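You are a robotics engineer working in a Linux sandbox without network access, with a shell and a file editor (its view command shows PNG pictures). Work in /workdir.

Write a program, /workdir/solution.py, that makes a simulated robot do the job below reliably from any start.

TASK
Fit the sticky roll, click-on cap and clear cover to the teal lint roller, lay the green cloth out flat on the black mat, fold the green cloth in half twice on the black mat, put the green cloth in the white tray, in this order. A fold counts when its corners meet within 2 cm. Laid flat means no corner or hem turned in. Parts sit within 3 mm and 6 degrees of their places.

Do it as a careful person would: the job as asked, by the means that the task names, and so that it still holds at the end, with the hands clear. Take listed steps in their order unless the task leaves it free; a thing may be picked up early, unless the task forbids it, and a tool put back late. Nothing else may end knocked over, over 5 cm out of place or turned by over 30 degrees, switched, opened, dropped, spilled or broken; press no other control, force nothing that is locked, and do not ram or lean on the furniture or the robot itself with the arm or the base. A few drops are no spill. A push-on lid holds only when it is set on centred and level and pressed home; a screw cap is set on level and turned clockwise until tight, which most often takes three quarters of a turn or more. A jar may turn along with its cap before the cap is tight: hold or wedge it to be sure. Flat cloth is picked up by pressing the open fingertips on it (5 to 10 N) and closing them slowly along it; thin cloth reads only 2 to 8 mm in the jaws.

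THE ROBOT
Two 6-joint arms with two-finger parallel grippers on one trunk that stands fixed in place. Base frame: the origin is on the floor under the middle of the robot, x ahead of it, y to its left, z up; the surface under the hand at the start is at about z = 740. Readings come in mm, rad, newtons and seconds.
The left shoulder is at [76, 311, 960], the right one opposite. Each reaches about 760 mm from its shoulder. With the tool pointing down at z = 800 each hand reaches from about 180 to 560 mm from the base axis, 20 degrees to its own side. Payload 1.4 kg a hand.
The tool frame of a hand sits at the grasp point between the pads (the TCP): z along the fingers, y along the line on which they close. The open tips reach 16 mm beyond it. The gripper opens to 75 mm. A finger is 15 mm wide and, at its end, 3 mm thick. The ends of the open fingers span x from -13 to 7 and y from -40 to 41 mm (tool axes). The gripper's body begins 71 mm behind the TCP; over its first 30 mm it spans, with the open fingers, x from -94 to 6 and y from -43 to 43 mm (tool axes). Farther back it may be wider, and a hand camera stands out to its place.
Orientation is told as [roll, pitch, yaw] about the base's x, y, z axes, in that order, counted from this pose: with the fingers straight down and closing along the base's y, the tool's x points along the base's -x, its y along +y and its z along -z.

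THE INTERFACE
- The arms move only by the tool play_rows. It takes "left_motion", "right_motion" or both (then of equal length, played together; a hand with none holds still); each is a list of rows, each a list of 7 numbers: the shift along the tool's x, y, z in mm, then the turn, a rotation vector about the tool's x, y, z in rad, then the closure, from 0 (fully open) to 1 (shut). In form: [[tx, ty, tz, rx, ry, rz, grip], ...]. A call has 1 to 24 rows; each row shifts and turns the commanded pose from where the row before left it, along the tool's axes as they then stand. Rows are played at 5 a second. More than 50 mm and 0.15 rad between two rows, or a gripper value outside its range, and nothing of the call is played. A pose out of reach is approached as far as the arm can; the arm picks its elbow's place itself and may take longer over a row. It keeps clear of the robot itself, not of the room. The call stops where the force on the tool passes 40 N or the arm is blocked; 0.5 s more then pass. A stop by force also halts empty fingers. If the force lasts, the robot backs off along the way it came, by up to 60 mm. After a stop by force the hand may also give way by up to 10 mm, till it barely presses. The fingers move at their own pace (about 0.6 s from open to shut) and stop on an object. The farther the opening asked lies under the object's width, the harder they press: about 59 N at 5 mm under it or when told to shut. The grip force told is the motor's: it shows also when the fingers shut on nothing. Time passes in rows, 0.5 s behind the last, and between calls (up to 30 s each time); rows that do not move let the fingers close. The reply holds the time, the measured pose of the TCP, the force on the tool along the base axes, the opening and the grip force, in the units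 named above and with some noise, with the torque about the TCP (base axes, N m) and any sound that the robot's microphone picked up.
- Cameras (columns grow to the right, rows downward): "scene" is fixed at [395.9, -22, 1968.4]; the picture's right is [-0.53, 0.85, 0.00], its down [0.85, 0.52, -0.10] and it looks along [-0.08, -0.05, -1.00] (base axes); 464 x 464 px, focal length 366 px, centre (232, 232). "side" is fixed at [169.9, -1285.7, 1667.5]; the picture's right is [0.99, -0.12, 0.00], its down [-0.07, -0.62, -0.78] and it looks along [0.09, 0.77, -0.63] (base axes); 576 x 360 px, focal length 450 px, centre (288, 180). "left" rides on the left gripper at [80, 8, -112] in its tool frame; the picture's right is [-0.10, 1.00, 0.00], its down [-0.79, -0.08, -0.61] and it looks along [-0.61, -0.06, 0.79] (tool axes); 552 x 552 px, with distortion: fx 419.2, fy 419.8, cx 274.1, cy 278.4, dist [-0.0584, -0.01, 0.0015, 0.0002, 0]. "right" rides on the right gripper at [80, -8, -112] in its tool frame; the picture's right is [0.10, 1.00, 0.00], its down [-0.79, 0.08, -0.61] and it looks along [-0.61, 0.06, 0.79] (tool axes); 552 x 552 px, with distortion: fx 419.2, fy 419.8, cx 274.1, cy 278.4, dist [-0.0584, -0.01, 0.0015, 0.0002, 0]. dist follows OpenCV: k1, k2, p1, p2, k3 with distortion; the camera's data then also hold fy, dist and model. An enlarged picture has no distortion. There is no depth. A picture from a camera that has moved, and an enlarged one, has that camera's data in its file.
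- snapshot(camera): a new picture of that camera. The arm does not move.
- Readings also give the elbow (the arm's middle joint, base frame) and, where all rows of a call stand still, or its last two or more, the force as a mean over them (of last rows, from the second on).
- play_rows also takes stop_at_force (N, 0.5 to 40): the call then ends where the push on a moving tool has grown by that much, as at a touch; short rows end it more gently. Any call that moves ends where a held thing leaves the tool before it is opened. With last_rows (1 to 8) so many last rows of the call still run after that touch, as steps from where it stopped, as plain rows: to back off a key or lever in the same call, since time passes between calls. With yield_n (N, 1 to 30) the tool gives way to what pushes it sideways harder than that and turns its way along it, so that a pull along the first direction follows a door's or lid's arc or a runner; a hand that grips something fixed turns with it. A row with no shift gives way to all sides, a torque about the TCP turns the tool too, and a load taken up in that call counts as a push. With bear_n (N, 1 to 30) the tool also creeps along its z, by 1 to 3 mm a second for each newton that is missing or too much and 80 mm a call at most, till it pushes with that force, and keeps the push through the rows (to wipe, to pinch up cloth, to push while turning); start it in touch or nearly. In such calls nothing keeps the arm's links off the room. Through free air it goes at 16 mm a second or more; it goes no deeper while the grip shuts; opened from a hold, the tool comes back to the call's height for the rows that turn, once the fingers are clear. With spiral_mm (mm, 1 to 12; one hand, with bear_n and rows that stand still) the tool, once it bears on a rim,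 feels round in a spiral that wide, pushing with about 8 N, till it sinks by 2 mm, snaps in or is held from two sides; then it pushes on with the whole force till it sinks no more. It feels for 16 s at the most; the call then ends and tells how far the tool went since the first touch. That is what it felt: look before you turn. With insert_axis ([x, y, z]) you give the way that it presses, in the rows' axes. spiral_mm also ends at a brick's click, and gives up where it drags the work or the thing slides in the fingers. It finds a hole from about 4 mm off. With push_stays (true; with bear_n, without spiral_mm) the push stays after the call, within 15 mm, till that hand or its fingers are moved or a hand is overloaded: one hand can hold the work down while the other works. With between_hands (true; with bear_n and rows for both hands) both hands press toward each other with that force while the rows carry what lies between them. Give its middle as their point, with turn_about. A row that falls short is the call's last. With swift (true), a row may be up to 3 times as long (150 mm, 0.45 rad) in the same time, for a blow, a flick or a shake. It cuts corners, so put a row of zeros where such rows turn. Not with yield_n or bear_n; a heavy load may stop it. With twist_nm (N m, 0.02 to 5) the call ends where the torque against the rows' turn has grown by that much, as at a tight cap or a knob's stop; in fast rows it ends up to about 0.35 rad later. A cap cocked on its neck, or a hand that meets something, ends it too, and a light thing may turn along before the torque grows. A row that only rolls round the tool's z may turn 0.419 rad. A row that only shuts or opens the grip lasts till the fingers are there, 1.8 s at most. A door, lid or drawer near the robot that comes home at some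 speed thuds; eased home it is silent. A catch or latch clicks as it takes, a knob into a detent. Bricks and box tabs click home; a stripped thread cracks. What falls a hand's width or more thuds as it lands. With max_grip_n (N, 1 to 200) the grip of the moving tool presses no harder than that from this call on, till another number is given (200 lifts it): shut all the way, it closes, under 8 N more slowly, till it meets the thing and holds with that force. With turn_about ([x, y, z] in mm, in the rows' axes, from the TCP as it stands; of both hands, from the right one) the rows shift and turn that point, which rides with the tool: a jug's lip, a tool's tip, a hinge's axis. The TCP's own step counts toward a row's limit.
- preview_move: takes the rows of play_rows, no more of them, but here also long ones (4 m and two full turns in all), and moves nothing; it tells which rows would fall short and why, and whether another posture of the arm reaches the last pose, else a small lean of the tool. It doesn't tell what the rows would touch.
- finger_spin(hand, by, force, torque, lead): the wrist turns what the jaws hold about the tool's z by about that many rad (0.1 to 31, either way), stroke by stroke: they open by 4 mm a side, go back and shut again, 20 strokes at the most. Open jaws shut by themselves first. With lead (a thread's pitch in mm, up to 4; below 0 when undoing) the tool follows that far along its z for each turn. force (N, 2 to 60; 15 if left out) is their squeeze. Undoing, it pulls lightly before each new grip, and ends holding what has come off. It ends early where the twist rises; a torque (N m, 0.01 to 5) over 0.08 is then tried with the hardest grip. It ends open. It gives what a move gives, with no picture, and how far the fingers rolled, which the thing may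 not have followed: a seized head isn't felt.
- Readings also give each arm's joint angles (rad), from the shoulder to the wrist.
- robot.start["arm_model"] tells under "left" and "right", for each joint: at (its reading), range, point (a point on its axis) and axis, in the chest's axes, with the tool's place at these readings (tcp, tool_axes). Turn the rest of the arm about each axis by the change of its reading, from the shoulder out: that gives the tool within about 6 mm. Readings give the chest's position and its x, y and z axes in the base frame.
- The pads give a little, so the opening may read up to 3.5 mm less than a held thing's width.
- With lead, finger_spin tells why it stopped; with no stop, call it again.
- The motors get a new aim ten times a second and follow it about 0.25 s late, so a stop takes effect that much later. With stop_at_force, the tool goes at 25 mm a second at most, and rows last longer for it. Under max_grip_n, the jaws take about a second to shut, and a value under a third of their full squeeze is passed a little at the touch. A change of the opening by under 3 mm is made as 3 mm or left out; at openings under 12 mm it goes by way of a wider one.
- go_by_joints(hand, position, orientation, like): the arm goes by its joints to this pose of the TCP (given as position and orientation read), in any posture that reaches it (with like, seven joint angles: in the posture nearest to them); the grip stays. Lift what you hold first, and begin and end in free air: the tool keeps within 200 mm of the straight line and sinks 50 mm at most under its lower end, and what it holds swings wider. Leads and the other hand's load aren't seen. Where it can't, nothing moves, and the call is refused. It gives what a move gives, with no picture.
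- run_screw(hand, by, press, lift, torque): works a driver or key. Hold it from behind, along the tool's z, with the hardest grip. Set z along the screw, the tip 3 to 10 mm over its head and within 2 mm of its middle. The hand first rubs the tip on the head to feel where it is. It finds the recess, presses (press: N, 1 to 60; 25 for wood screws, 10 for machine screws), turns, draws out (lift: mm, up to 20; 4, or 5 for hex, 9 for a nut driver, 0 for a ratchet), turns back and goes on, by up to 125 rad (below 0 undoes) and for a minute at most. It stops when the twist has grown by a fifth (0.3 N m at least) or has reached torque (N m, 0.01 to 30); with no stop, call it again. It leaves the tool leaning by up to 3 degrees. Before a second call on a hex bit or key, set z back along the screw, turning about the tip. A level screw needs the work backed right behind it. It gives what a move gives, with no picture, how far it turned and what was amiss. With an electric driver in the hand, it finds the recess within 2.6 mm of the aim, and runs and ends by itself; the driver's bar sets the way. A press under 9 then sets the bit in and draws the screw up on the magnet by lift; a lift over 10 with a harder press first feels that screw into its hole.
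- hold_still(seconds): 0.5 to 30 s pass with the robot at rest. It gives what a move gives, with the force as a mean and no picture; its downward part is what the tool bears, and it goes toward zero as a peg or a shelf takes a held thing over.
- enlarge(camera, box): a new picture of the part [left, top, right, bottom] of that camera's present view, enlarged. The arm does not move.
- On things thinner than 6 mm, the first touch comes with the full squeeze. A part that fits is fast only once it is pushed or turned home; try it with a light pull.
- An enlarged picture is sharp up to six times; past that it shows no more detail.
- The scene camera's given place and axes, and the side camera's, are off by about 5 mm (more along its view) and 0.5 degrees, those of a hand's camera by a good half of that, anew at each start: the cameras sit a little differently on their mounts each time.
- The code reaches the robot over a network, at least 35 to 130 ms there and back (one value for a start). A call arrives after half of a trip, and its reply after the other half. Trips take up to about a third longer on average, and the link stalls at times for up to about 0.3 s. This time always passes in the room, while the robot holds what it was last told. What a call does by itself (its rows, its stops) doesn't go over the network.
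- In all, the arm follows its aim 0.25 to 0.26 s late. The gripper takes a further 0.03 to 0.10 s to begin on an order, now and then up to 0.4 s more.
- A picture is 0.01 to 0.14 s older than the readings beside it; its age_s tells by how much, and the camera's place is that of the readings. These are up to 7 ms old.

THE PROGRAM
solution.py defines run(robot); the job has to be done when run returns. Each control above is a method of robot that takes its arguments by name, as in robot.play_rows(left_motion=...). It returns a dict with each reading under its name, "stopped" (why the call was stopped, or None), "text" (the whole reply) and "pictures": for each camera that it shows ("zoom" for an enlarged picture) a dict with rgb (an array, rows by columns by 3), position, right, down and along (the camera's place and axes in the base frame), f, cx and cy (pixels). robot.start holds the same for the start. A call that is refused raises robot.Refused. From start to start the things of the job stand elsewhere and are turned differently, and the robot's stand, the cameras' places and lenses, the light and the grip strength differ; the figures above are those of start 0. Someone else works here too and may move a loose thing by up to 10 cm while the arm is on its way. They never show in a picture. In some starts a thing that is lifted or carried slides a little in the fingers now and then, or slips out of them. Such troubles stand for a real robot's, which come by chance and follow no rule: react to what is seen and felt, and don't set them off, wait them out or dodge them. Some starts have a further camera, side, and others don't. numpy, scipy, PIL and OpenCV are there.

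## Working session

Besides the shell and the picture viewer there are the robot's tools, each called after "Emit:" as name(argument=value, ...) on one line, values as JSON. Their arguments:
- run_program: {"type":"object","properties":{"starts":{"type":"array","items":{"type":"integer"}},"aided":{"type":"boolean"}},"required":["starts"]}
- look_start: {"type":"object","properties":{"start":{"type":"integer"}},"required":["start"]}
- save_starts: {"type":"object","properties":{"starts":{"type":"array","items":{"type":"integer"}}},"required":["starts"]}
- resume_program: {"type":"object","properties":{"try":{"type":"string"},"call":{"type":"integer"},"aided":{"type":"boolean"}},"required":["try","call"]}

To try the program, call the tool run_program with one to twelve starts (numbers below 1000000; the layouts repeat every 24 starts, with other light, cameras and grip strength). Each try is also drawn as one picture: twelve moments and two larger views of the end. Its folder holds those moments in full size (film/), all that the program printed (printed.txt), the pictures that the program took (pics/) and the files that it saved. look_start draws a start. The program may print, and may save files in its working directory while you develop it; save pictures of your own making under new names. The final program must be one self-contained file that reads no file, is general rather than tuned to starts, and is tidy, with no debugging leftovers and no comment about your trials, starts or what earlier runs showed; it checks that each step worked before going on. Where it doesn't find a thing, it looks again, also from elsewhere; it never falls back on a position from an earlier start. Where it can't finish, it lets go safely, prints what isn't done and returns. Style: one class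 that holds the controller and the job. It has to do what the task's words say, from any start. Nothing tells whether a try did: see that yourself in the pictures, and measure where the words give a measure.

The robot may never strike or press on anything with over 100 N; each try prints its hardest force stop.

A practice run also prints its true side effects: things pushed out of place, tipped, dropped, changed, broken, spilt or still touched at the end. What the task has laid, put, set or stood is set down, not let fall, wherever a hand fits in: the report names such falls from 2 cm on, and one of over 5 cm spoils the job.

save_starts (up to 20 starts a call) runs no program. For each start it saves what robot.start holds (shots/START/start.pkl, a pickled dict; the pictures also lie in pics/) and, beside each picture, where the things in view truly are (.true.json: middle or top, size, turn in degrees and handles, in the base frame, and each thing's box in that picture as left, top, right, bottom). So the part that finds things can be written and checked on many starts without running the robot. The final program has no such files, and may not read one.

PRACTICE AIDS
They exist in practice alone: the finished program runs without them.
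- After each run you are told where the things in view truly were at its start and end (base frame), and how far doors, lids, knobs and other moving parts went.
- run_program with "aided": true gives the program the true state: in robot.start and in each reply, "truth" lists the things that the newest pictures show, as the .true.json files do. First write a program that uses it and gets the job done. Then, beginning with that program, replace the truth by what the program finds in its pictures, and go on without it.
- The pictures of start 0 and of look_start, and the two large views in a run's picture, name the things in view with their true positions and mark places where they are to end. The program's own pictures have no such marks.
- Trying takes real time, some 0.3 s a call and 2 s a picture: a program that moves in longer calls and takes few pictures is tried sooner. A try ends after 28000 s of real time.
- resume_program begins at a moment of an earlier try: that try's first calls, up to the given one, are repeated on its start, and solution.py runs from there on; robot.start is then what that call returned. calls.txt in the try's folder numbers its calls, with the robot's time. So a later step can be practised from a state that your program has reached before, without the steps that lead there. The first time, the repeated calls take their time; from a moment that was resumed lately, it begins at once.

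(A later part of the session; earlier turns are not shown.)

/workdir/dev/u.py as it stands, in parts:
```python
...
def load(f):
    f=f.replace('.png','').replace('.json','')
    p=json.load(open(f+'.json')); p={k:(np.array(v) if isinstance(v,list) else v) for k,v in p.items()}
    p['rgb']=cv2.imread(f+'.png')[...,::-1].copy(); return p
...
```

```bash
cd /workdir && cat src/b_parts.py
```

```text
# ---------------------------------------------------------------- round parts

# Profiles from foot to top as (radius, height, whether the ring there shows as an edge).
PROFILES = {
    "roller": np.array([(0, 0, 0), (34, 0, 0), (34, 6, 1), (14, 14, 0), (11, 30, 0), (13, 62, 0), (27.5, 66, 0),
                        (27.5, 73, 1), (26.5, 74, 0), (17, 74, 0), (17, 171, 1), (14, 174, 1), (8, 174, 0),
                        (8, 182.3, 1), (6.8, 183.5, 0), (0, 183.5, 0)]),
    "roll": np.array([(0, 0, 0), (24, 0, 1), (24, 100, 1), (18, 100, 1), (0, 100, 0)], float),
    "cap": np.array([(0, 0, 0), (21, 0, 1), (21, 11.5, 0), (19.5, 13, 0), (0, 13, 0)]),
    "cover": np.array([(0, 0, 0), (27.5, 0, 1), (27.5, 119, 1), (26.5, 120, 0), (0, 120, 0)])}
SEATS = {"roll": 74.0, "cap": 175.0, "cover": 74.0}  # height of each part's foot on the roller


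def part_height(name):
    return PROFILES[name][-1, 1]


def part_radius(name):
    return PROFILES[name][:, 0].max()


def standing(place, height=0.0):
    """The pose of an upright part whose foot is so high over the table."""
    return make_pose([place[0], place[1], TABLE + height], np.eye(3))


def body_outline(profile, eye):
    """Points and tangents of the edges of a round body that face an eye, in the body's frame."""
    radii, heights, shows = profile.T
    widening, rise = np.diff(radii), np.diff(heights)
    distance, bearing = np.hypot(eye[0], eye[1]), np.arctan2(eye[1], eye[0])
    points, tangents = [], []
    for i in range(1, len(profile) - 1):
        angles = np.linspace(-np.pi, np.pi, int(2.5 * radii[i]), endpoint=False)
        below, above = (rise[k] * (distance * np.cos(angles) - radii[i]) > widening[k] * (eye[2] - heights[i])
                        for k in (i - 1, i))
        angles = angles[(below != above) | (below & (shows[i] > 0))] + bearing
        flat = np.column_stack([np.cos(angles), np.sin(angles), 0 * angles])
        points.append(radii[i] * flat + heights[i] * UP)
        tangents.append(np.cross(UP, flat))
        if rise[i] > 5.0 and widening[i] == 0 and distance > radii[i]:
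            levels = np.arange(heights[i] + 1.5, heights[i + 1], 2.5)
            for angle in bearing + np.arccos(radii[i] / distance) * np.array([-1, 1]):
                points.append(radii[i] * np.array([np.cos(angle), np.sin(angle), 0]) + np.outer(levels, UP))
                tangents.append(np.tile(UP, (len(levels), 1)))
    return np.vstack(points), np.vstack(tangents)


def hidden(points, eye, name, pose):
    """Which points a part hides from an eye."""
    lengths = np.arange(3.0, 220.0, 3.0)[:, None, None]
    probes = transform(np.linalg.inv(pose), points + lengths * unit(eye - points))
    radii = np.interp(probes[..., 2], PROFILES[name][:, 1], PROFILES[name][:, 0], left=0, right=0)
    return np.any(np.hypot(probes[..., 0], probes[..., 1]) < radii - 0.3, axis=0)


def seen_outline(view, group, pose, blockers=()):
    """The visible edges of parts stacked as [(name, height)], in the frame of the group."""
    eye = transform(np.linalg.inv(pose), [view["pose"][:3, 3]])[0]
    solids = [(name, make_pose(height * UP, np.eye(3))) for name, height in group]
    outlines = [body_outline(PROFILES[name], eye - height * UP) for name, height in group]
    points = np.vstack([outline[0] + height * UP for outline, (_, height) in zip(outlines, group)])
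    tangents = np.vstack([outline[1] for outline in outlines])
    seen = in_sight(view["mask"], project(view, transform(pose, points)), 8)
    for name, place in solids + [(name, np.linalg.inv(pose) @ place) for name, place in blockers]:
        if name != "cover":
            seen &= ~hidden(points, eye, name, place)
    return points[seen], tangents[seen]


def edge_normals(view, pose, points, tangents):
    return outward_normals(view, transform(pose, points), tangents @ pose[:3, :3].T, np.zeros(3))


def lookup(image, pixels):
    pixels = (pixels - 0.5).astype(np.float32)
    return cv2.remap(image, pixels[..., 0], pixels[..., 1], cv2.INTER_LINEAR, borderMode=cv2.BORDER_REPLICATE)


def edge_field(view, blur):
    """For each pixel how clearly an edge runs through it, as cosine and sine of twice its direction."""
    smooth = np.log(cv2.GaussianBlur(view["rgb"].astype(np.float32), (0, 0), 1.3) + 12.0)
    down, across = np.gradient(smooth, axis=(0, 1))
    strength = np.sum(across ** 2 + down ** 2, axis=2, keepdims=True) + 0.012 ** 2
    field = np.dstack([np.sum(across ** 2 - down ** 2, axis=2), np.sum(2 * across * down, axis=2)]) / strength
    return cv2.GaussianBlur(field, (0, 0), blur)


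def best_match(view, outline, pose, candidates, blur):
    """Of several poses near a given one, that whose outline follows the picture's edges best."""
    points, tangents = (part[::max(1, len(part) // 120)] for part in outline)
    x, y = edge_normals(view, pose, points, tangents)[1].T
    field = lookup(edge_field(view, blur), project(view, transform(candidates, points)))
    return candidates[np.sum(field * np.column_stack([x * x - y * y, 2 * x * y]), axis=(1, 2)).argmax()]


def nearest_edges(image, pixels, normals, reach):
    """The clear change of colour that is nearest to each pixel along its normal, and whether there is one."""
    steps = np.arange(-reach - 1.5, reach + 1.75, 0.5)
    sideways = normals[:, None, ::-1] * [1, -1]
    profile = np.mean([lookup(image, pixels[:, None] + steps[:, None] * normals[:, None] + offset * sideways)
                       for offset in (-2, 0, 2)], axis=0)
    slope = np.linalg.norm(profile[:, 4:] - profile[:, :-4], axis=2) / (profile.mean(axis=(1, 2))[:, None] + 20.0)
    before, top, after = slope[:, :-2], slope[:, 1:-1], slope[:, 2:]
    worth = np.where((top >= before) & (top > after), top / (top + 0.15) * np.exp(-(steps[3:-3] / reach) ** 2), 0.0)
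    at = np.arange(len(pixels)), worth.argmax(axis=1)
    fine = (before[at] - after[at]) / (2 * np.minimum(before[at] - 2 * top[at] + after[at], -1e-9))
    return pixels + (steps[3:-3][at[1]] + 0.5 * fine)[:, None] * normals, (worth[at] > 0) & (top[at] > 0.03)


def fit_body(view, group, pose, spread, search=(), pivot=0.0, blockers=()):
    """The pose of stacked parts that fits the picture's edges, and the share of their outline that is found.

    `spread` tells how far the given pose may be off in each shift and turn about a point of the axis;
    `search` lists (index into these six, values) to be tried first.
    """
    lift = make_pose(pivot * UP, np.eye(3))
    outline = seen_outline(view, group, pose, blockers)
    if len(outline[0]) < 25:
        return pose, 0.0
    scale = view["f"] / np.linalg.norm(transform(pose, outline[0]).mean(axis=0) - view["pose"][:3, 3])
    if search:
        grids = np.meshgrid(*[values for _, values in search])
        changes = np.zeros((grids[0].size, 6))
        changes[:, [index for index, _ in search]] = np.column_stack([grid.ravel() for grid in grids])
        candidates = pose @ lift @ small_pose(changes) @ np.linalg.inv(lift)
        pose = best_match(view, outline, pose, candidates, max(1.0, 0.5 * scale))
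    image, start, scaled = cv2.GaussianBlur(view["rgb"].astype(np.float32), (0, 0), 0.8), pose @ lift, np.zeros(6)

    def moved(values):
        return start @ small_pose(values * spread) @ np.linalg.inv(lift)

    def misfits(values):
        return np.sum((project(view, transform(moved(values), points)) - places) * normals, axis=1) * found

    for reach in (2.0, 1.2, 0.8):
        points, tangents = seen_outline(view, group, moved(scaled), blockers)
        if len(points) < 25:
            return pose, 0.0
        pixels, normals = edge_normals(view, moved(scaled), points, tangents)
        places, found = nearest_edges(image, pixels, normals, max(3, round(reach * scale)))
        noise = max(1.0, 0.6 * reach * scale)
        scaled = robust_fit(lambda values: misfits(values) / noise, scaled, rounds=2, soft=0.6)
    return moved(scaled), np.mean(found & (np.abs(misfits(scaled)) < max(0.8, 0.4 * scale)))
```

```bash
cd /workdir && cat src/c_ctrl.py
```

```text
class Job:
    """Drives the two arms, and does the job with them."""

    def __init__(self, robot):
        self.robot = robot
        self.reading = robot.start
        self.random = np.random.default_rng(0)
        self.lens = robot.start["pictures"]
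        self.given_mount = {hand: np.linalg.inv(self.read_pose(hand)) @ camera_pose(self.lens[hand])
                            for hand in HANDS}
        self.joint_error = {hand: np.zeros(6) for hand in HANDS}
        self.base = {hand: np.eye(4) for hand in HANDS}
        self.camera_error = {camera: np.zeros(6) for camera in HANDS + ("scene",)}
        self.aim = {hand: self.read_joints(hand) for hand in HANDS}
        self.goal = dict(self.aim)
        self.heading = {hand: np.zeros(6) for hand in HANDS}
        self.grip = {hand: 0.0 for hand in HANDS}
        self.load = {hand: np.zeros((0, 4)) for hand in HANDS}
        self.mat = None
        self.obstacles = {}

    # ------------------------------------------------------------ readings

    def read_pose(self, hand):
        rotation = Rotation.from_euler("xyz", self.reading[hand + "_orientation"]).as_matrix()
        return make_pose(self.reading[hand + "_position"], rotation @ TOOL_DOWN)

    def read_joints(self, hand):
        return inverse(hand, self.read_pose(hand))

    def link_joints(self, hand, read):
        """Joint angles behind the gears, which sag and trail the motors' last movement."""
        return read + sag(hand, read) - MOTOR_PLAY * np.tanh((self.aim[hand] - read) / deg(0.1))

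    def true_joints(self, hand):
        return self.link_joints(hand, self.read_joints(hand)) + self.joint_error[hand]

    def pose_at(self, hand, joints):
        return self.base[hand] @ forward(hand, joints)

    def joints_for(self, hand, poses):
        return inverse(hand, np.linalg.inv(self.base[hand]) @ poses)

    def pose(self, hand):
        return self.pose_at(hand, self.true_joints(hand))

    def goal_pose(self, hand):
        return self.pose_at(hand, self.goal[hand])

    def width(self, hand):
        return self.reading[hand + "_gripper_width"]

    def force(self, hand):
        return np.array(self.reading.get(hand + "_mean force", self.reading[hand + "_force"]))

    # ------------------------------------------------------------ motion

    def play(self, aims, grips=None, **options):
        """Send the motors through the given joint aims. Returns why the robot stopped, or None."""
        paths = {hand: np.vstack([self.aim[hand], path]) for hand, path in aims.items()}
        sizes = [self.row_sizes(hand, path, 47.0, 0.14) for hand, path in paths.items()]
        cuts = np.ceil(np.max(sizes, axis=0) + 1e-6).astype(int)
        times = np.concatenate([[0.0]] + [i + np.arange(1, n + 1) / n for i, n in enumerate(cuts)])
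        rows = {}
        for hand, path in paths.items():
            closure = np.append(self.grip[hand], np.broadcast_to((grips or {}).get(hand, self.grip[hand]), len(cuts)))
            paths[hand] = np.column_stack([np.interp(times, np.arange(len(path)), column)
                                           for column in np.column_stack([path, closure]).T])
            poses = forward(hand, paths[hand][:, :6])
            steps = np.linalg.inv(poses[:-1]) @ poses[1:]
            rows[hand] = np.column_stack([steps[:, :3, 3], Rotation.from_matrix(steps[:, :3, :3]).as_rotvec(),
                                          paths[hand][1:, 6]])
        for chunk in np.array_split(np.arange(len(times) - 1), (len(times) + 22) // 24):
            motions = {hand + "_motion": rows[hand][chunk].tolist() for hand in rows}
            self.reading = self.robot.play_rows(**motions, **options)
            for hand, path in paths.items():
                self.aim[hand], self.grip[hand] = path[chunk[-1] + 1, :6], float(path[chunk[-1] + 1, 6])
            stopped = self.reading["stopped"] or ("out of reach" in self.reading["text"] and "out of reach")
            if stopped:
                for hand in paths:
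                    self.take_up(hand)
                return stopped
        return None

    @staticmethod
    def row_sizes(hand, path, shift, rotation):
        """The size of each step of a joint path, in units of the given shift or rotation."""
        poses = forward(hand, path)
        steps = np.linalg.inv(poses[:-1]) @ poses[1:]
        return np.maximum(np.linalg.norm(steps[:, :3, 3], axis=1) / shift,
                          Rotation.from_matrix(steps[:, :3, :3]).magnitude() / rotation)

    def take_up(self, hand):
        """Aim the motors where the arm stands, so that the aim is known again."""
        aim = self.read_joints(hand)
        try:
            self.reading = self.robot.go_by_joints(hand=hand, position=list(self.reading[hand + "_position"]),
                                                   orientation=list(self.reading[hand + "_orientation"]))
        except self.robot.Refused:
            pass
        self.aim[hand], self.heading[hand] = aim, np.zeros(6)
        self.goal[hand] = self.true_joints(hand)

    def motor_aims(self, hand, path, push=None):
        """Aims that take the soft joints through true angles, pushing with a force at the TCP."""
        aims = path - self.joint_error[hand] - sag(hand, path)
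        for aim, step in zip(aims, np.diff(np.vstack([self.goal[hand], path]), axis=0)):
            self.heading[hand] = np.clip(self.heading[hand] + step / deg(0.15), -1, 1)
            aim += (FRICTION_LAG + MOTOR_PLAY) * self.heading[hand]
        self.goal[hand] = path[-1]
        if push is not None:
            aims += np.sum(jacobian(hand, path) * np.asarray(push)[..., None, :], axis=-1) / STIFFNESS
        return aims

    def follow(self, paths, speed=220.0, grips=None, **options):
        """Move along joint paths with equally many points, easing in and out."""
        paths = {hand: np.vstack([self.goal[hand], path]) for hand, path in paths.items()}
        sizes = [self.row_sizes(hand, path, 0.2 * speed, min(0.13, speed / 900)) for hand, path in paths.items()]
        way = np.append(0.0, np.cumsum(np.max(sizes, axis=0) + 1e-6))
        count = int(np.ceil(way[-1])) + 2
        pace = np.minimum(np.minimum(np.arange(1, count + 1) / 2, np.arange(count, 0, -1) / 3), 1.0)
        stations = np.cumsum(pace) / pace.sum() * way[-1]
        aims = {}
        for hand, path in paths.items():
            aims[hand] = self.motor_aims(hand, np.column_stack([np.interp(stations, way, c) for c in path.T]))
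        return self.play(aims, grips, **options)

    def line_path(self, hand, poses, start=None, count=12):
        """Joint angles along straight lines through the given poses."""
        corners = [self.goal_pose(hand) if start is None else start] + list(poses)
        fractions = np.linspace(0, 1, count + 1)[1:]
        return self.joints_for(hand, np.concatenate([blend(a, b, fractions) for a, b in zip(corners, corners[1:])]))

    def glide(self, hand, *poses, speed=120.0, **options):
        """Move one hand along straight lines."""
        path = self.line_path(hand, poses)
        if self.joint_room(path).min() < -0.06:
            raise Trouble("a place is out of reach")
        return self.follow({hand: path}, speed, **options)

    def settle(self, hand, tolerance=1.0, tries=5):
        """Creep onto the goal, which friction keeps the joints short of."""
        for _ in range(tries):
            if np.linalg.norm(self.pose(hand)[:3, 3] - self.goal_pose(hand)[:3, 3]) < tolerance:
                return
            read, miss = self.read_joints(hand), self.goal[hand] - self.true_joints(hand)
            way = np.where(np.abs(miss) > deg(0.07), np.sign(miss), 0.0)
            lag = self.aim[hand] - read
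            lag = np.where(way != 0, way * np.maximum(way * lag, 0.7 * FRICTION_LAG) + miss, 0.8 * lag)
            self.heading[hand] = np.where(way != 0, way, self.heading[hand])
            self.play({hand: [(self.aim[hand] + read + lag) / 2, read + lag]})

    def set_grip(self, hand, width, rows=3, **options):
        closures = np.linspace(self.grip[hand], 1.0 - width / OPENING, rows + 1)[1:]
        return self.play({hand: [self.aim[hand]] * rows}, {hand: closures}, **options)

    # ------------------------------------------------------------ planning

    @staticmethod
    def joint_room(joints):
        return np.minimum(joints - JOINT_LOW, JOINT_HIGH - joints).min(axis=-1)

    def spheres(self, hand, joints, width=None, load=None):
        width = self.width(hand) if width is None else width
        load = self.load[hand] if load is None else load
        centres, radii = arm_spheres(hand, joints, np.vstack([hand_spheres(width), load]))
        return transform(self.base[hand], centres), radii

    def clearance(self, hand, joints, ignore=(), width=None, load=None, other=None):
        """The least distance of arm, gripper and load from the room, for each set of joint angles."""
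        centres, radii = self.spheres(hand, joints, width, load)
        x, y, z = np.moveaxis(centres, -1, 0)
        gaps = [np.maximum(np.maximum(x - 165.0, z - 895.0), np.abs(y) - 440.0), np.hypot(x + 90.0, y) - 70.0]
        if "table" not in ignore:
            gaps.append(z - TABLE)
        if self.mat is not None:
            beyond_mat = self.mat[0] + MAT_SIZE[0] / 2 + 25.0 + 0.6 * (z - TABLE) - x
            gaps.append(np.maximum(0.85 * beyond_mat, np.abs(y - self.mat[1]) - MAT_SIZE[1] / 2 + 20.0))
            gaps += [self.mat[0] + TABLE_HIGH[0] + 40.0 - x, self.mat[1] + TABLE_HIGH[1] + 40.0 - y]
        for name, columns in self.obstacles.items():
            for column_x, column_y, radius, top in () if name in ignore else columns:
                aside, above = np.hypot(x - column_x, y - column_y) - radius, z - top
                gaps.append(np.where((aside > 0) & (above > 0), np.hypot(aside, above), np.maximum(aside, above)))
        least = (np.min(gaps, axis=0) - radii).min(axis=-1)
        if "arm" in ignore:
            return least
        partner = HANDS[1 - HANDS.index(hand)]
        others, other_radii = self.spheres(partner, self.goal[partner] if other is None else other)
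        squares = (np.sum(centres ** 2, axis=-1)[..., None] + np.sum(others ** 2, axis=-1)[..., None, :]
                   - 2 * centres @ np.swapaxes(others, -1, -2))
        apart = np.sqrt(np.maximum(squares, 0)) - radii[:, None] - other_radii
        return np.minimum(least, apart.min(axis=(-1, -2)))

    def route(self, hand, goal, margin, ignore):
        """A short joint path to the goal that keeps clear of everything."""
        def between(a, b):
            return np.linspace(a, b, int(np.abs((b - a) * [6, 6, 5, 3, 2, 2]).max() * 6) + 3)

        start = self.goal[hand]
        ends = self.clearance(hand, np.array([start, goal]), ignore)

        def clear(a, b):
            path = between(a, b)
            near = [gap - 3.0 + 60.0 * np.abs(path - end).max(axis=1) for gap, end in zip(ends, (start, goal))]
            return np.all(self.clearance(hand, path, ignore) >= np.minimum(margin, np.min(near, axis=0)))

        def length(corners):
            return np.linalg.norm(np.diff(corners, axis=0) * [3, 3, 2, 1, 1, 0.7], axis=1).sum()

        def lifted(joints):
            pose = forward(hand, joints)
            rises = inverse(hand, shifted(pose, np.outer([0, 50, 110, 180], UP)))
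            drawn = joints + np.outer([0.2, 0.4, 0.6], [0, -1, 0, 0.4, 0, 0])
            jogs = joints + self.random.normal(size=(25, 6)) * [0.25, 0.35, 0.3, 0.4, 0.3, 0.5]
            stops = np.vstack([rises, drawn, jogs])
            return [joints] + [stop for stop in stops[1:] if self.joint_room(stop) > 0 and clear(joints, stop)]

        if clear(start, goal):
            return between(start, goal)
        for _ in range(4):
            ways = sorted(([start, a, b, goal] for b in lifted(goal) for a in lifted(start)[:12]), key=length)
            for corners in ways[:150]:
                if clear(corners[1], corners[2]):
                    return np.vstack([between(a, b) for a, b in zip(corners, corners[1:])])
        raise Trouble("no clear way for the %s arm" % hand)

    def travel(self, hand, pose, margin=25.0, ignore=(), speed=220.0):
        """Take a hand to a pose through free air."""
        return self.follow({hand: self.route(hand, self.joints_for(hand, pose), margin, ignore)}, speed)

    @staticmethod
    def park_pose(hand):
        yaw = SIDE[hand] * deg(80)
        return tool_pose(arm_base(hand) + turn(2, yaw) @ [270.0, 0.0, 75.0], yaw, deg(25))

    def park(self, *hands):
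        """Take the arms out of the scene camera's view of the table."""
        for hand in hands or HANDS:
            if np.abs(self.goal[hand] - self.joints_for(hand, self.park_pose(hand))).max() > 0.1:
                self.travel(hand, self.park_pose(hand))

    # ------------------------------------------------------------ cameras

    def placed(self, view):
        """The view with its camera's true pose, as far as the errors of arm and mount are known."""
        camera = view["camera"]
        correction = small_pose(self.camera_error[camera])
        if camera == "scene":
            return dict(view, pose=view["given"] @ correction)
        tool = self.pose_at(camera, view["joints"] + self.joint_error[camera])
        mount = self.given_mount[camera] @ correction
        return dict(view, tool=tool, mount=mount, pose=tool @ mount)

    def plain_view(self, camera):
        """The geometry of a camera's whole picture, without taking one."""
        lens = self.lens[camera]
        view = dict(camera=camera, rgb=lens["rgb"], f=lens["f"], centre=np.array([lens["cx"], lens["cy"]]),
                    given=camera_pose(lens))
        if camera in HANDS:
            view["joints"] = self.link_joints(camera, self.read_joints(camera))
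        return self.placed(view)

    def look(self, camera, points=None):
        """A new picture without distortion, enlarged to the given points if there are any."""
        view = self.plain_view(camera)
        size = view["rgb"].shape[0]
        corner, side = np.zeros(2), size
        if points is not None:
            pixels = np.clip(project(view, points), 0, size)
            side = np.clip(np.ptp(pixels, axis=0).max(), size / 6, size)
            corner = np.clip((pixels.min(axis=0) + pixels.max(axis=0) - side) / 2, 0, size - side)
        box = [int(value) for value in np.append(corner, corner + side)]
        picture = self.robot.enlarge(camera=camera, box=box)["pictures"]["zoom"]
        view.update(rgb=picture["rgb"], f=picture["f"], centre=np.array([picture["cx"], picture["cy"]]))
        if camera in HANDS:
            read = inverse(camera, camera_pose(picture) @ np.linalg.inv(self.given_mount[camera]))
            view["joints"] = self.link_joints(camera, read)
        view = self.placed(view)
        view["mask"] = self.covered(view)
        return view

    def covered(self, view):
        """The pixels in which the robot may hide the table."""
        mask = np.zeros(view["rgb"].shape[:2], np.uint8)
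        for hand in HANDS:
            if hand == view["camera"]:
                mask |= gripper_mask(view, self.width(hand))
                continue
            centres, radii = self.spheres(hand, self.true_joints(hand), load=np.zeros((0, 4)))
            depths = (centres - view["pose"][:3, 3]) @ view["pose"][:3, 2]
            for pixel, radius, depth in zip(project(view, centres), radii, depths):
                if depth > 60.0:
                    cv2.circle(mask, tuple(pixel.astype(int).tolist()), int(view["f"] * (radius + 8) / depth), 1, -1)
        return mask

    # ------------------------------------------------------------ calibration

    def find_mat(self, view):
        """Place and turn (x, y, yaw) of the large dark rectangle on the table, or None."""
        low, step = np.array([150.0, -750.0]), 3.0
        grey = cv2.GaussianBlur(plan_image(view, low, (950, 750), TABLE, step).max(axis=2), (5, 5), 0)
        best = None
        for level in np.percentile(grey[grey > 0], np.arange(10, 55, 5)):
            dark = cv2.morphologyEx(((grey > 0) & (grey < level)).astype(np.uint8), cv2.MORPH_OPEN, np.ones((9, 9)))
            for patch in blobs(dark, 0.6 * MAT_SIZE.prod() / step ** 2):
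                corners = cv2.boxPoints(cv2.minAreaRect(np.argwhere(patch).astype(np.float32))) * step + low
                sides = sorted(np.diff(corners[:3], axis=0), key=np.linalg.norm)
                misfit = np.abs(np.linalg.norm(sides, axis=1) - MAT_SIZE).sum()
                if misfit < 60.0 and (best is None or misfit < best[0]):
                    best = misfit, np.append(corners.mean(axis=0), np.arctan(sides[0][1] / (sides[0][0] + 1e-9)))
        return None if best is None else best[1]

    def calibration_poses(self, hand, count):
        """Widely differing postures in which the hand's camera sees a corner of the mat."""
        view = self.plain_view(hand)
        mask, outline = gripper_mask(view, OPENING), mat_outline(self.mat)[0]
        tries = 2500
        targets = outline[40 * self.random.integers(4, size=tries)] + self.random.normal(size=(tries, 3)) * [50, 50, 0]
        turned = tool_pose(np.zeros(3), *deg(self.random.uniform([-110, -25, -22], [110, 45, 22], (tries, 3))).T)
        cameras = turned @ view["mount"]
        sight = unit(cameras[:, :3, 2] - 0.2 * cameras[:, :3, 1])
        poses = shifted(turned, targets - sight * self.random.uniform(200, 480, (tries, 1)) - cameras[:, :3, 3])
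        joints = inverse(hand, poses)
        outside = np.linalg.norm(poses[:, :2, 3] - arm_base(hand)[:2], axis=1) > 170.0
        joints = joints[(self.joint_room(joints) > 0.12) & (sight[:, 2] < -0.45) & outside]
        joints = joints[self.clearance(hand, joints) > 55.0]
        seen = [in_sight(mask, project(view, outline, pose @ view["mount"]), 30).reshape(4, -1).sum(axis=1)
                for pose in forward(hand, joints)]
        joints = joints[np.sort(seen, axis=1)[:, -2] >= 7]
        chosen, scale = [joints[0]], [1.5, 1.5, 1.5, 1.0, 1.5, 0.6]
        while len(chosen) < count:
            apart = np.linalg.norm((joints[:, None] - np.array(chosen)) * scale, axis=-1).min(axis=1)
            chosen.append(joints[apart.argmax()])
        tour = [self.goal[hand]]
        while chosen:
            tour.append(chosen.pop(int(np.linalg.norm(np.array(chosen) - tour[-1], axis=1).argmin())))
        return forward(hand, np.array(tour[1:]))

    def fit_calibration(self, views):
        """Fit the errors of arms and cameras, and the mat's place, to the edges of mat and fingers.

        Returns for each view the share of its edge points that fit.
        """
        arm_spread = np.concatenate([deg([0.8, 0.4, 0.4, 3, 3, 4]), [8, 3, 3], deg([0.3, 0.4, 0.01]),
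                                     [2.5, 2.5, 2.5], deg([0.3, 0.3, 0.3])])
        arm_usual = np.zeros(18)
        arm_usual[[8, 10]] = -2.5, deg(-0.9)
        spread = np.concatenate([arm_spread, arm_spread, [4, 4, 8], deg([0.4, 0.4, 0.4]), [30, 30, 0.05]])
        usual = np.concatenate([arm_usual, arm_usual, np.zeros(6), self.mat])
        own = [[i for i, view in enumerate(views) if view["camera"] == hand] for hand in HANDS]
        greys = [brightness(view) for view in views]
        finger_greys = [np.mean([greys[i] for i in indices], axis=0) for indices in own]
        greys = [np.where(view["mask"] > 0, np.nan, grey) for view, grey in zip(views, greys)]
        fingers = finger_outline(OPENING)

        def adopt(scaled):
            values = usual + scaled * spread
            for hand, errors in zip(HANDS, values[:36].reshape(2, 3, 6)):
                self.joint_error[hand], self.camera_error[hand] = errors[0], errors[2]
                self.base[hand] = base_error(hand, errors[1])
            self.camera_error["scene"], self.mat = values[36:42], values[42:]
            placed, outline = [self.placed(view) for view in views], mat_outline(self.mat)
            mounted = [dict(placed[indices[0]], pose=placed[indices[0]]["mount"]) for indices in own]
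            return [(view, outline) for view in placed] + [(view, fingers) for view in mounted]

        def misfits(scaled):
            return [np.sum((project(view, outline[0][found]) - places[found]) * normals[found], axis=1)
                    for (view, outline), (places, normals, found) in zip(adopt(scaled), edges)]

        scaled = np.zeros(len(spread))
        for reach, noise in ((70, 12.0), (30, 5.0), (12, 2.0), (6, 1.5)):
            edges = []
            for index, ((view, outline), grey) in enumerate(zip(adopt(scaled), greys + finger_greys)):
                pixels, normals = outward_normals(view, *outline)
                limits = (reach, 0.25) if index < len(views) else (min(reach, 14), 0.15, 0.8)
                places, found = rising_edges(grey, pixels, normals, *limits)
                edges.append((places, normals, found))
            scaled = robust_fit(lambda x: np.concatenate(misfits(x)) / noise, scaled)
        shares = [np.mean(np.abs(misfit) < 2.5) if len(misfit) > 8 else 0.0 for misfit in misfits(scaled)]
        self.goal = {hand: self.true_joints(hand) for hand in HANDS}
        return shares

    def calibrate(self):
        """Learn where hands and cameras truly are, from pictures of the mat's edges."""
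        views = [self.look("scene", mat_outline(self.mat)[0] * [1.05, 1.05, 1])]
        for _ in range(3):
            for hand in HANDS:
                for pose in self.calibration_poses(hand, 12):
                    self.travel(hand, pose, margin=45.0)
                    views.append(self.look(hand))
                self.park(hand)
            if np.median(self.fit_calibration(views)) > 0.75:
                return views
        raise Trouble("the cameras could not be calibrated")
```

```bash
cd /workdir && rm -f dev/fit_006* dev/cal3.pkl && for f in dev/dbg.py dev/off.py dev/sv.py dev/exp_asm1.py dev/clkit.py dev/exp_cl2.py dev/exp_zone.py dev/x.py; do echo "#### $f"; cat $f; done
```

```text
#### dev/dbg.py


# ---- development only
import pickle, time, traceback
np.set_printoptions(precision=1, suppress=True, linewidth=200)
class Spy:
    def __init__(s, robot): s.r=robot; s.start=robot.start; s.Refused=robot.Refused; s.n=0; s.truth=robot.start.get('truth'); s.T={t['name']:t for t in s.truth or []}
    def __getattr__(s, name):
        def call(**k):
            s.n+=1
            try: r=getattr(s.r,name)(**k)
            except s.Refused as e: print(f'  #{s.n} {name} REFUSED',e); raise
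            for t in r.get('truth') or []: s.T[t['name']]=t
            odd=[l for l in r['text'].split('\n') if not l.startswith(('left_','right_','chest','time','taken','stops so far','left joints allow','right joints allow')) and 'f, cx and cy' not in l]
            if odd: print(f'  #{s.n} {name} t={r.get("time")}:',' | '.join(odd)[:330])
            return r
        return call
def dump(name,x): pickle.dump(x,open(name+'.pkl','wb'))
def slim(v): return {k:x for k,x in v.items()}
def state(j): return {k:v for k,v in j.__dict__.items() if k not in ('robot','reading','lens')}
def true_obstacles(j):
    T=j.robot.T; o={}
    for n,r,top in [('teal lint roller',34,925),('sticky roll',24,840),('clear cover',28,860),('click-on cap',21,753),('green cloth',120,810)]:
        if n in T: o[n]=[(*T[n]['centre'][:2],r,top)]
    return o
def checkpoint(j,tag,**extra):
    lens={k:dict(v,rgb=v['rgb'].shape) for k,v in j.lens.items()}
    dump('ck_'+tag,dict(state=state(j),lens=lens,n=j.robot.n,T=j.robot.T,extra=extra,reading={k:v for k,v in j.reading.items() if k!='pictures'})); print('checkpoint',tag,'at call',j.robot.n)
def restore(robot):
    import base64,zlib
    C=pickle.loads(zlib.decompress(base64.b64decode(RESUME))); j=Job.__new__(Job); j.__dict__.update(C['state']); j.robot=Spy(robot); j.robot.n=C['n']; j.robot.T={**C['T'],**j.robot.T}; j.reading=C['reading']
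    j.lens={k:dict(v,rgb=np.zeros(v['rgb'],np.uint8)) for k,v in C['lens'].items()}; j.extra=C['extra']; return j
def begin(robot):
    if RESUME: return restore(robot)
    j=Job(Spy(robot)); j.obstacles={'all':[(550,0,900,935)]}
    for hh in HANDS: j.take_up(hh)
    j.park(); v=j.look('scene'); j.mat=j.find_mat(v); j.obstacles=true_obstacles(j)
    j.calibrate(); checkpoint(j,'cal'); return j
def mine(j,p):
    m=np.array(j.robot.T['black mat']['top']); return (np.array(p)-m)@turn(2,j.mat[2]).T+[j.mat[0],j.mat[1],740]
#### dev/off.py
import sys,glob,pickle,types,time
from u import tile,save
src=''.join(open(f).read() for f in sorted(glob.glob('/workdir/src/[a-y]_*.py')))
open('/tmp/sol_off.py','w').write(src); exec(compile(src,'/tmp/sol_off.py','exec'))
np.set_printoptions(precision=2,suppress=True,linewidth=200)
def offline(D,s):
    r=types.SimpleNamespace(start=pickle.load(open(f'/workdir/shots/{s%24}/start.pkl','rb')))
    j=Job(r); j.__dict__.update(D['state']); return j
def runs(pat): return [(int(f.split('start')[1].split('/')[0]),f) for f in sorted(glob.glob('/workdir/runs/'+pat))]
def mark(im,px,c,r=1,k=1):
    for q in np.reshape(px,(-1,2)):
        if np.isfinite(q).all() and abs(q).max()<5000: cv2.circle(im,(int(q[0]*k),int(q[1]*k)),r,c,-1)
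NAMES={'roller':'teal lint roller','roll':'sticky roll','cap':'click-on cap','cover':'clear cover'}
def tomine(j,T,p):
    m=np.array(T['black mat']['top']); return (np.array(p)-m)@turn(2,j.mat[2]).T+[j.mat[0],j.mat[1],740]
def overlay(v,items,k=1,gain=1.4):
    im=cv2.resize(np.clip(v['rgb']*gain,0,255).astype(np.uint8),None,fx=k,fy=k)
    for g,p,*b in items: mark(im,project(v,transform(p,seen_outline(v,g,p,*b)[0])),(255,0,0),1,k)
    return im if v['camera']=='scene' else im[::-1,::-1].copy()
#### dev/sv.py
from off import *
# usage: sv.py run cols size tag-substrings...
D=pickle.load(open(f'runs/{sys.argv[1]}/data.pkl','rb')); k=int(sys.argv[3]); ims=[]
for v in D['v']:
    if len(sys.argv)>4 and not any(re==v['tag'] or (re.endswith('*') and v['tag'].startswith(re[:-1])) for re in sys.argv[4:]): continue
    im=v['rgb'] if v['camera']=='scene' else v['rgb'][::-1,::-1]
    im=cv2.resize(np.clip(im*1.3,0,255).astype(np.uint8),(k,k),interpolation=cv2.INTER_AREA); cv2.putText(im,v['tag'],(4,14),0,.45,(255,255,0)); ims.append(im)
tile('dev/t.png',ims,int(sys.argv[2]))
#### dev/exp_asm1.py
NAMES={'roller':'teal lint roller','roll':'sticky roll','cap':'click-on cap','cover':'clear cover'}
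DIM={'roll':(24,100,70,812),'cap':(21,13,7,910),'cover':(27.5,120,85,808)}
def options(j,hand,xy,poses_of,ignore,width):
    b=np.array(xy)-arm_base(hand)[:2]; a=np.arctan2(b[1],b[0]); out={}
    for t in range(0,80,5):
        best=None
        for dy in range(-60,61,15):
            P=poses_of(a+deg(dy),deg(t)); q=j.joints_for(hand,P); room=j.joint_room(q).min()
            if room<0.03: continue
            cl=j.clearance(hand,q,ignore+('table',),width=width).min()
            c,r=j.spheres(hand,q,width); low=(c[...,2]-r).min()-TABLE
            if cl<6 or low<-1: continue
            sc=min(cl,25)/25+min(room,.25)/.25-abs(dy)/120
            if best is None or sc>best[0]: best=(sc,a+deg(dy))
        if best: out[t]=best
    return out
def grip_pose(p,yaw,tilt,depth=0.):
    P=tool_pose(p,yaw,tilt); return shifted(P,-P[:3,:3]@[-2,0,depth])
def back(P,d): return shifted(P,-P[:3,2]*d)
def run(robot):
    j=begin(robot); h='left'; D=dict(state=state(j),v=[])
    def shot(tag,cam,pts=None): v=j.look(cam,pts); v['tag']=tag; v['width']=j.width('left'); v['truth']=dict(j.robot.T); D['v'].append(v); dump('data',D)
    T=j.robot.T; R=mine(j,T['teal lint roller']['centre'])
    # side camera: the right hand
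    b=R[:2]-arm_base('right')[:2]; a=np.arctan2(b[1],b[0])
    C=[]
    for d in (340,380,420):
        for t in (45,55,35):
            P=tool_pose([0,0,0],a,deg(t)); cam=P@j.given_mount['right']; s=unit(cam[:3,2]-0.25*cam[:3,1]); C.append(shifted(P,[R[0],R[1],880]-s*d-cam[:3,3]))
    q=j.joints_for('right',np.array(C)); ok=np.where((j.joint_room(q)>0.05)&(j.clearance('right',q)>25))[0]
    j.travel('right',C[ok[0]]); box=[[R[0]+dx,R[1]+dx,z] for dx in (-40,40) for z in (735,960)]; top=[[R[0]+dx,R[1]+dx,z] for dx in (-30,30) for z in (890,960)]
    shot('side','right',box); shot('side top','right',top)
    for n in ('roll','cap','cover'):
        r,H,g,seat=DIM[n]; shot('scene','scene'); c=mine(j,T[NAMES[n]]['centre']); R=mine(j,T['teal lint roller']['centre']); w=min(75,2*r+22); depth=8. if n=='cap' else 0.
        A=options(j,h,c[:2],lambda y,t:np.array([back(grip_pose([c[0],c[1],740+g+(2 if n=='cap' else 0)],y,t,depth),d) for d in (0,30,60,90)]),(NAMES[n],),w)
        B=options(j,h,R[:2],lambda y,t:np.array([grip_pose([R[0],R[1],z+g],y,t,depth) for z in (945,900,seat)]+[back(grip_pose([R[0],R[1],seat+g],y,t,depth),60)]),(NAMES[n],'teal lint roller'),w)
        t=max((t for t in A if t in B),key=lambda t:A[t][0]+B[t][0]-abs(t-25)/60); print(n,'tilt',t,np.degrees([A[t][1],B[t][1]]))
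        G=grip_pose([c[0],c[1],740+g+(2 if n=='cap' else 0)],A[t][1],deg(t),depth)
        j.set_grip(h,w); j.travel(h,back(G,90),margin=15); shot(n+' pre',h); j.glide(h,G,speed=60); print(' at grasp',j.pose(h)[:3,3]-G[:3,3]); shot(n+' at',h)
        inhand=np.linalg.inv(j.pose(h))@make_pose([c[0],c[1],740],np.eye(3)); inhand[1,3]-=transform(inhand,[[0,0,g]])[0,1]
        j.set_grip(h,0,rows=1,max_grip_n=25); j.set_grip(h,0,rows=3); print(' width',j.width(h),j.reading['left_grip_force']); shot(n+' gripped',h)
        del j.obstacles[NAMES[n]]
        j.glide(h,shifted(j.goal_pose(h),[0,0,50]),speed=60); j.load[h]=np.array([[*transform(inhand,[[0,0,z]])[0],r+3] for z in np.linspace(min(15,H/2),H-min(15,H/2),5)])
        def over(z):
            P=grip_pose([R[0],R[1],z+g],B[t][1],deg(t),depth); return shifted(P,[R[0],R[1],z]-(P@inhand)[:3,3])
        j.travel(h,over(945),margin=12); j.load[h]=np.zeros((0,4)); shot(n+' over',h); shot(n+' over side','right',top)
        def say(tag): print('  ',tag,(j.pose(h)@inhand)[:3,3]-[R[0],R[1],0],j.force(h),j.width(h),j.reading['stopped'])
        for z in [930,922,914,906]+([880,850,820,seat] if n!='cap' else []):
            j.glide(h,over(z),speed=40); say(z)
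            if z==922: shot(n+' in',h); shot(n+' in side','right',top)
        shot(n+' down side','right',box)
        for F in (5,10,15,20,25,30) if n!='roll' else (5,10):
            j.play({h:j.motor_aims(h,np.array([j.goal[h]]*2),push=[0,0,-F])}); say(f'F{F}')
        shot(n+' pushed side','right',box)
        j.play({h:j.motor_aims(h,np.array([j.goal[h]]*4),push=np.outer([.7,.4,.1,0],[0,0,-F]))}); say('off')
        j.set_grip(h,w,max_grip_n=200); j.glide(h,back(j.goal_pose(h),60),speed=60); shot(n+' done',h); shot(n+' done side','right',box); shot(n+' done top','right',top)
        print(n,j.robot.T[NAMES[n]],j.robot.T['teal lint roller'])
    j.park()
#### dev/clkit.py
TIPP=np.array([1.5,0,16])
def tip_pose(p,yaw,tilt):
    P=tool_pose(p,yaw,tilt); return shifted(P,-P[...,:3,:3]@TIPP)
def tip(j,h): return transform(j.pose(h),[TIPP])[0]
def radial(h,p): b=np.array(p[:2])-arm_base(h)[:2]; return np.arctan2(b[1],b[0])
def best_joints(j,h,p,yaw=None,want=10):
    """reach the point with yaw as near as possible"""
    r=radial(h,p); yaw=r if yaw is None else yaw
    Y,Tl,Ro=[a.ravel() for a in np.meshgrid(np.linspace(0,1,6),deg(np.arange(0,86,2.5)),[0])]
    # lean radially, spin about the tool axis
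    R=turn(2,r)@turn(1,-Tl)@turn(2,(yaw-r)*(1-Y))@TOOL_DOWN; P=make_pose(np.array(p)-R@TIPP,R); q=j.joints_for(h,P); room=j.joint_room(q)
    cost=np.abs(Tl-deg(want))+Y*2+20*np.maximum(0.1-room,0); return q[cost.argmin()]
def sweep(j,paths,yaws={},speed=150,n=8,**k):
    Q={}
    for h,pts in paths.items():
        pts=np.vstack([transform(j.goal_pose(h),[TIPP]),pts]); dense=np.vstack([np.linspace(a,b,n+1)[1:] for a,b in zip(pts,pts[1:])])
        y=yaws.get(h); Y=[None]*len(dense) if y is None else np.linspace(y[0],y[1],len(dense))
        q=np.array([best_joints(j,h,p,yy) for p,yy in zip(dense,Y)])
        if j.joint_room(q).min()<0: print('sweep out of reach',h,dense[j.joint_room(q).argmin()],j.joint_room(q).min())
        Q[h]=np.clip(q,JOINT_LOW,JOINT_HIGH)
    return j.follow(Q,speed,**k)
def pinch(j,h,xy,yaw,w=40,F=7,z=742):
    r=radial(h,xy)
    for t in range(10,50,5):
        P=tip_pose([xy[0],xy[1],z],yaw,deg(t))
        if j.joint_room(j.joints_for(h,P))>0.08: break
    else: print('pinch unreachable',h,xy)
    j.set_grip(h,w,max_grip_n=200); j.travel(h,shifted(P,[0,0,70]),margin=15,ignore=('green cloth',)); j.glide(h,P,speed=60)
    j.play({h:j.motor_aims(h,np.array([j.goal[h]]*3),push=np.outer([.4,.8,1],[0,0,-F]))})
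    j.set_grip(h,0,rows=10); print('closed',h,t,j.width(h),tip(j,h),j.force(h))
    j.glide(h,shifted(P,[0,0,15]),speed=60)
def release(j,hands,w=25):
    for h in hands: j.set_grip(h,w)
    for h in hands: j.glide(h,shifted(j.goal_pose(h),[0,0,70]))
    j.park(*hands)
def shooter(j,D):
    T=j.robot.T
    def shot(tag,cam='scene',pts=None):
        if cam=='side':
            r=j.robot.enlarge(camera='side',box=[180,20,460,300]); D['v'].append(dict(camera='scene',rgb=r['pictures']['zoom']['rgb'],tag=tag)); return
        if cam=='scene' and pts is None: pts=mat_outline(j.mat)[0]
        v=j.look(cam,pts); v['tag']=tag; v['truth']=dict(T); D['v'].append(v); dump('data',D); print(tag,np.array(T['green cloth']['own_corners']).astype(int).tolist(),T['green cloth']['lies_open'])
        return v
    return shot
def corners(j): return mine(j,j.robot.T['green cloth']['own_corners'])
#### dev/exp_cl2.py
TIPP=np.array([1.5,0,16])
def tip_pose(p,yaw,tilt):
    P=tool_pose(p,yaw,tilt); return shifted(P,-P[...,:3,:3]@TIPP)
def tip(j,h): return transform(j.pose(h),[TIPP])[0]
def radial(h,p): b=np.array(p[:2])-arm_base(h)[:2]; return np.arctan2(b[1],b[0])
def best_joints(j,h,p,yaw=None,want=10):
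    """reach the point with yaw as near as possible"""
    r=radial(h,p); yaw=r if yaw is None else yaw
    Y,Tl,Ro=[a.ravel() for a in np.meshgrid(np.linspace(0,1,6),deg(np.arange(0,86,2.5)),[0])]
    # lean radially, spin about the tool axis
    R=turn(2,r)@turn(1,-Tl)@turn(2,(yaw-r)*(1-Y))@TOOL_DOWN; P=make_pose(np.array(p)-R@TIPP,R); q=j.joints_for(h,P); room=j.joint_room(q)
    cost=np.abs(Tl-deg(want))+Y*2+20*np.maximum(0.1-room,0); return q[cost.argmin()]
def sweep(j,paths,yaws={},speed=150,n=8,**k):
    Q={}
    for h,pts in paths.items():
        pts=np.vstack([transform(j.goal_pose(h),[TIPP]),pts]); dense=np.vstack([np.linspace(a,b,n+1)[1:] for a,b in zip(pts,pts[1:])])
        y=yaws.get(h); Y=[None]*len(dense) if y is None else np.linspace(y[0],y[1],len(dense))
        q=np.array([best_joints(j,h,p,yy) for p,yy in zip(dense,Y)])
        if j.joint_room(q).min()<0: print('sweep out of reach',h,dense[j.joint_room(q).argmin()],j.joint_room(q).min())
        Q[h]=np.clip(q,JOINT_LOW,JOINT_HIGH)
    return j.follow(Q,speed,**k)
def pinch(j,h,xy,yaw,w=40,F=7,z=742):
    r=radial(h,xy)
    for t in range(10,50,5):
        P=tip_pose([xy[0],xy[1],z],yaw,deg(t))
        if j.joint_room(j.joints_for(h,P))>0.08: break
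    else: print('pinch unreachable',h,xy)
    j.set_grip(h,w,max_grip_n=200); j.travel(h,shifted(P,[0,0,70]),margin=15,ignore=('green cloth',)); j.glide(h,P,speed=60)
    j.play({h:j.motor_aims(h,np.array([j.goal[h]]*3),push=np.outer([.4,.8,1],[0,0,-F]))})
    j.set_grip(h,0,rows=10); print('closed',h,t,j.width(h),tip(j,h),j.force(h))
    j.glide(h,shifted(P,[0,0,15]),speed=60)
def release(j,hands,w=25):
    for h in hands: j.set_grip(h,w)
    for h in hands: j.glide(h,shifted(j.goal_pose(h),[0,0,70]))
    j.park(*hands)
def shooter(j,D):
    T=j.robot.T
    def shot(tag,cam='scene',pts=None):
        if cam=='side':
            r=j.robot.enlarge(camera='side',box=[180,20,460,300]); D['v'].append(dict(camera='scene',rgb=r['pictures']['zoom']['rgb'],tag=tag)); return
        if cam=='scene' and pts is None: pts=mat_outline(j.mat)[0]
        v=j.look(cam,pts); v['tag']=tag; v['truth']=dict(T); D['v'].append(v); dump('data',D); print(tag,np.array(T['green cloth']['own_corners']).astype(int).tolist(),T['green cloth']['lies_open'])
        return v
    return shot
def corners(j): return mine(j,j.robot.T['green cloth']['own_corners'])
def run(robot):
    j=begin(robot); h='left'; D=dict(state=state(j),v=[]); T=j.robot.T; shot=shooter(j,D); del j.obstacles['green cloth']
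    C=corners(j); mid=mine(j,T['green cloth']['centre']); k=np.linalg.norm(C-mid,axis=1).argmax(); p=C[k]+unit(mid-C[k])*25
    pinch(j,h,p,0); x,y=j.mat[:2]
    for rep in range(3):
        p=tip(j,h)
        sweep(j,{h:[[330,p[1],900],[320,p[1],1140],[330,y+20,1140]]},speed=200); shot('hang','side')
        sweep(j,{h:[[335,y+50,1060],[350,y+300,760],[350,y+230,750]][:2]},speed=150)
        sweep(j,{h:[[350,y+300,746]]}); release(j,[h]); shot('laid'); checkpoint(j,'laid%d'%rep)
        C=corners(j); mid=C.mean(0); p=C[k]+unit(mid-C[k])*25
        if rep<2: pinch(j,h,p,deg([-60,20][rep]))
    # two hands
    nb=[i for i in ((k+1)%4,(k+3)%4)]; b=max(nb,key=lambda i:-C[i][0])
    pinch(j,'left',C[k]+unit(mid-C[k])*22,radial('left',C[k])); pinch(j,'right',C[b]+unit(mid-C[b])*22,radial('right',C[b]))
    s=125
    sweep(j,{'left':[[330,y+s+60,900],[350,y+s+60,1080],[470,y+s+60,1050]],'right':[[330,y-s+60,900],[350,y-s+60,1080],[470,y-s+60,1050]]},speed=200); shot('two','side'); shot('two'); print(j.force('left'),j.force('right'))
    sweep(j,{'left':[[460,y+s+60,1000],[290,y+s+60,770],[275,y+s+60,746]],'right':[[460,y-s+60,1000],[290,y-s+60,770],[275,y-s+60,746]]},speed=150); shot('down','side')
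    release(j,HANDS); shot('spread'); checkpoint(j,'spread')
#### dev/exp_zone.py
def run(robot):
    j=Job(Spy(robot)); D={}
    j.obstacles={'all':[(550,0,900,935)]}
    for h in HANDS: j.take_up(h)
    j.park()
    v=j.look('scene'); D['scene']=v; j.mat=j.find_mat(v)
    D['zone']=j.look('scene',[[j.mat[0]+x,j.mat[1]+y,z] for x in (-230,400) for y in (170,760) for z in (740,900)])
    D['cloth']=j.look('scene',[[j.mat[0]+x,j.mat[1]+y,740] for x in (-270,10) for y in (240,520)])
    D['state']=state(j); D['truth']=j.robot.T; dump('data',D)
#### dev/x.py
from off import *
import collections
G=np.arange(-12,12.1,1.5); acc=collections.defaultdict(list); ims=[]
def resid(v,g,p):
    pts,tg=seen_outline(v,g,p); px,n=outward_normals(v,transform(p,pts),tg@p[:3,:3].T,unit(pts*[1,1,0])@p[:3,:3].T); sc=v['f']/np.linalg.norm(transform(p,pts)-v['pose'][:3,3],axis=1)
    pl,fo=nearest_edges(cv2.GaussianBlur(v['rgb'].astype(np.float32),(0,0),.8),px,n,int(max(4,2*sc.mean())))
    r=np.sum((pl-px)*n,1); Jr=np.sum((project(v,transform(p,pts+unit(pts*[1,1,0])))-px)*n,1); Jz=np.sum((project(v,transform(p,pts+UP))-px)*n,1)
    for q,t,a,b,c,f,s in zip(pts,tg,r,Jr,Jz,fo,sc):
        if f: acc[(round(np.hypot(*q[:2]),1),'side' if t[2]>.5 else round(q[2],1))].append((a/s,b/s,c/s))
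for s,f in runs('01[01]_*/data.pkl'):
    D=pickle.load(open(f,'rb')); j=offline(D,s)
    for v in D['v']:
        t=v['tag']; T=v['truth']; n=t.split()[0]
        if t in('side','side top','roll done','cap done','roll done side','cap done side','roll done top','cap done top'): n2='roller'; g=[('roller',0)]+[('roll',74.)]*(t.startswith(('cap','cover','roll done')))+[('cap',175.)]*(t.startswith(('cover','cap done')))
        elif t.endswith('pre'): n2=n; g=[(n,0)]
        elif t.endswith((' over',' gripped')):
            tool=v['tool']; gz={'roll':70,'cap':7,'cover':85}[n]; yaw=np.arctan2(-tool[0,1],tool[1,1]); p0=make_pose(tool[:3,3]+tool[:3,:3]@[-2,0,8*(n=='cap')]-UP*gz,turn(2,yaw))
            v['mask']=v['mask']*0; p,sh=fit_body(v,[(n,0)],p0,np.array([3,1,3,deg(1),deg(3),0]),[(0,G),(2,G),(4,deg(G))],pivot=gz)
            print(s,t,(np.linalg.inv(p0)@p)[:3,3]+(np.linalg.inv(p0)@p)[:3,2]*gz-UP*gz,np.degrees(p[:2,2]),round(sh,2),p[:3,3]-tomine(j,T,T[NAMES[n]]['centre'])+p[:3,2]*part_height(n)/2)
            if s==0: ims.append(overlay(v,[([(n,0)],p)]))
            continue
        else: continue
        c=tomine(j,T,T[NAMES[n2]]['centre'])
        p,sh=fit_body(v,g,standing(c),np.array([5,5,1.5,.003,.003,0]),[(0,G),(1,G)]); resid(v,g,p)
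for k in sorted(acc,key=str):
    A=np.array(acc[k]); x=robust_fit(lambda x:(A[:,1:]@x*3-A[:,0])/.3,[0,0],soft=.6)*3; print(k,len(A),x,np.median(abs(A[:,1:]@x-A[:,0])).round(2))
tile('dev/t.png',[cv2.resize(i,(470,470),interpolation=cv2.INTER_AREA) for i in ims],3)
```

```bash
cd /workdir && cat > dev/x.py <<'E'
from off import *
import glob,pickle
ims=[]
for r in sorted(glob.glob('runs/014_*')):
    d=pickle.load(open(r+'/data.pkl','rb'))
    ims.append(cv2.resize(d['zone']['rgb'],(464,464)))
print(d['truth'])
rows=[np.hstack(ims[i:i+4]) for i in range(0,12,4)]
cv2.imwrite('dev/t.png',np.vstack(rows)[...,::-1])
E
python3 dev/x.py
```

```text
{'teal lint roller': {'name': 'teal lint roller', 'centre': [490.0, 96.0, 832.0], 'size': [68.0, 68.0, 184.0], 'yaw': -78.0, 'tilt': 0, 'foot_top_z': [740.0, 923.0]}, 'sticky roll': {'name': 'sticky roll', 'centre': [697.0, 91.0, 790.0], 'size': [48.0, 48.0, 100.0], 'yaw': 96.0, 'tilt': 0, 'foot_top_z': [740.0, 840.0]}, 'clear cover': {'name': 'clear cover', 'centre': [603.0, 72.0, 800.0], 'size': [55.0, 55.0, 120.0], 'yaw': -51.0, 'tilt': 0, 'foot_top_z': [740.0, 860.0]}, 'click-on cap': {'name': 'click-on cap', 'centre': [537.0, 200.0, 746.0], 'size': [42.0, 42.0, 13.0], 'yaw': 129.0, 'tilt': 0, 'foot_top_z': [740.0, 753.0]}, 'green cloth': {'name': 'green cloth', 'centre': [345.0, 120.0, 763.0], 'corners': [[403.0, 27.0, 760.0], [437.0, 245.0, 744.0], [384.0, 254.0, 763.0], [270.0, 74.0, 766.0]], 'top_z': 799.0, 'own_corners': [[259.0, 162.0, 743.0], [342.0, 78.0, 741.0], [270.0, 74.0, 766.0], [437.0, 245.0, 744.0]], 'lies_open': 0.23}, 'black mat': {'name': 'black mat', 'top': [475.0, -205.0, 740.0], 'size': [490.0, 440.0], 'yaw': -90.0}, 'cloth tray': {'name': 'cloth tray', 'top': [385.0, -585.0, 744.0], 'size': [209.0, 209.0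], 'yaw': -90.0}, 'white tray': {'name': 'white tray', 'centre': [385.0, -585.0, 752.0], 'size': [215.0, 215.0, 25.0], 'yaw': -90.0, 'tilt': 0, 'foot_top_z': [740.0, 765.0]}}
```

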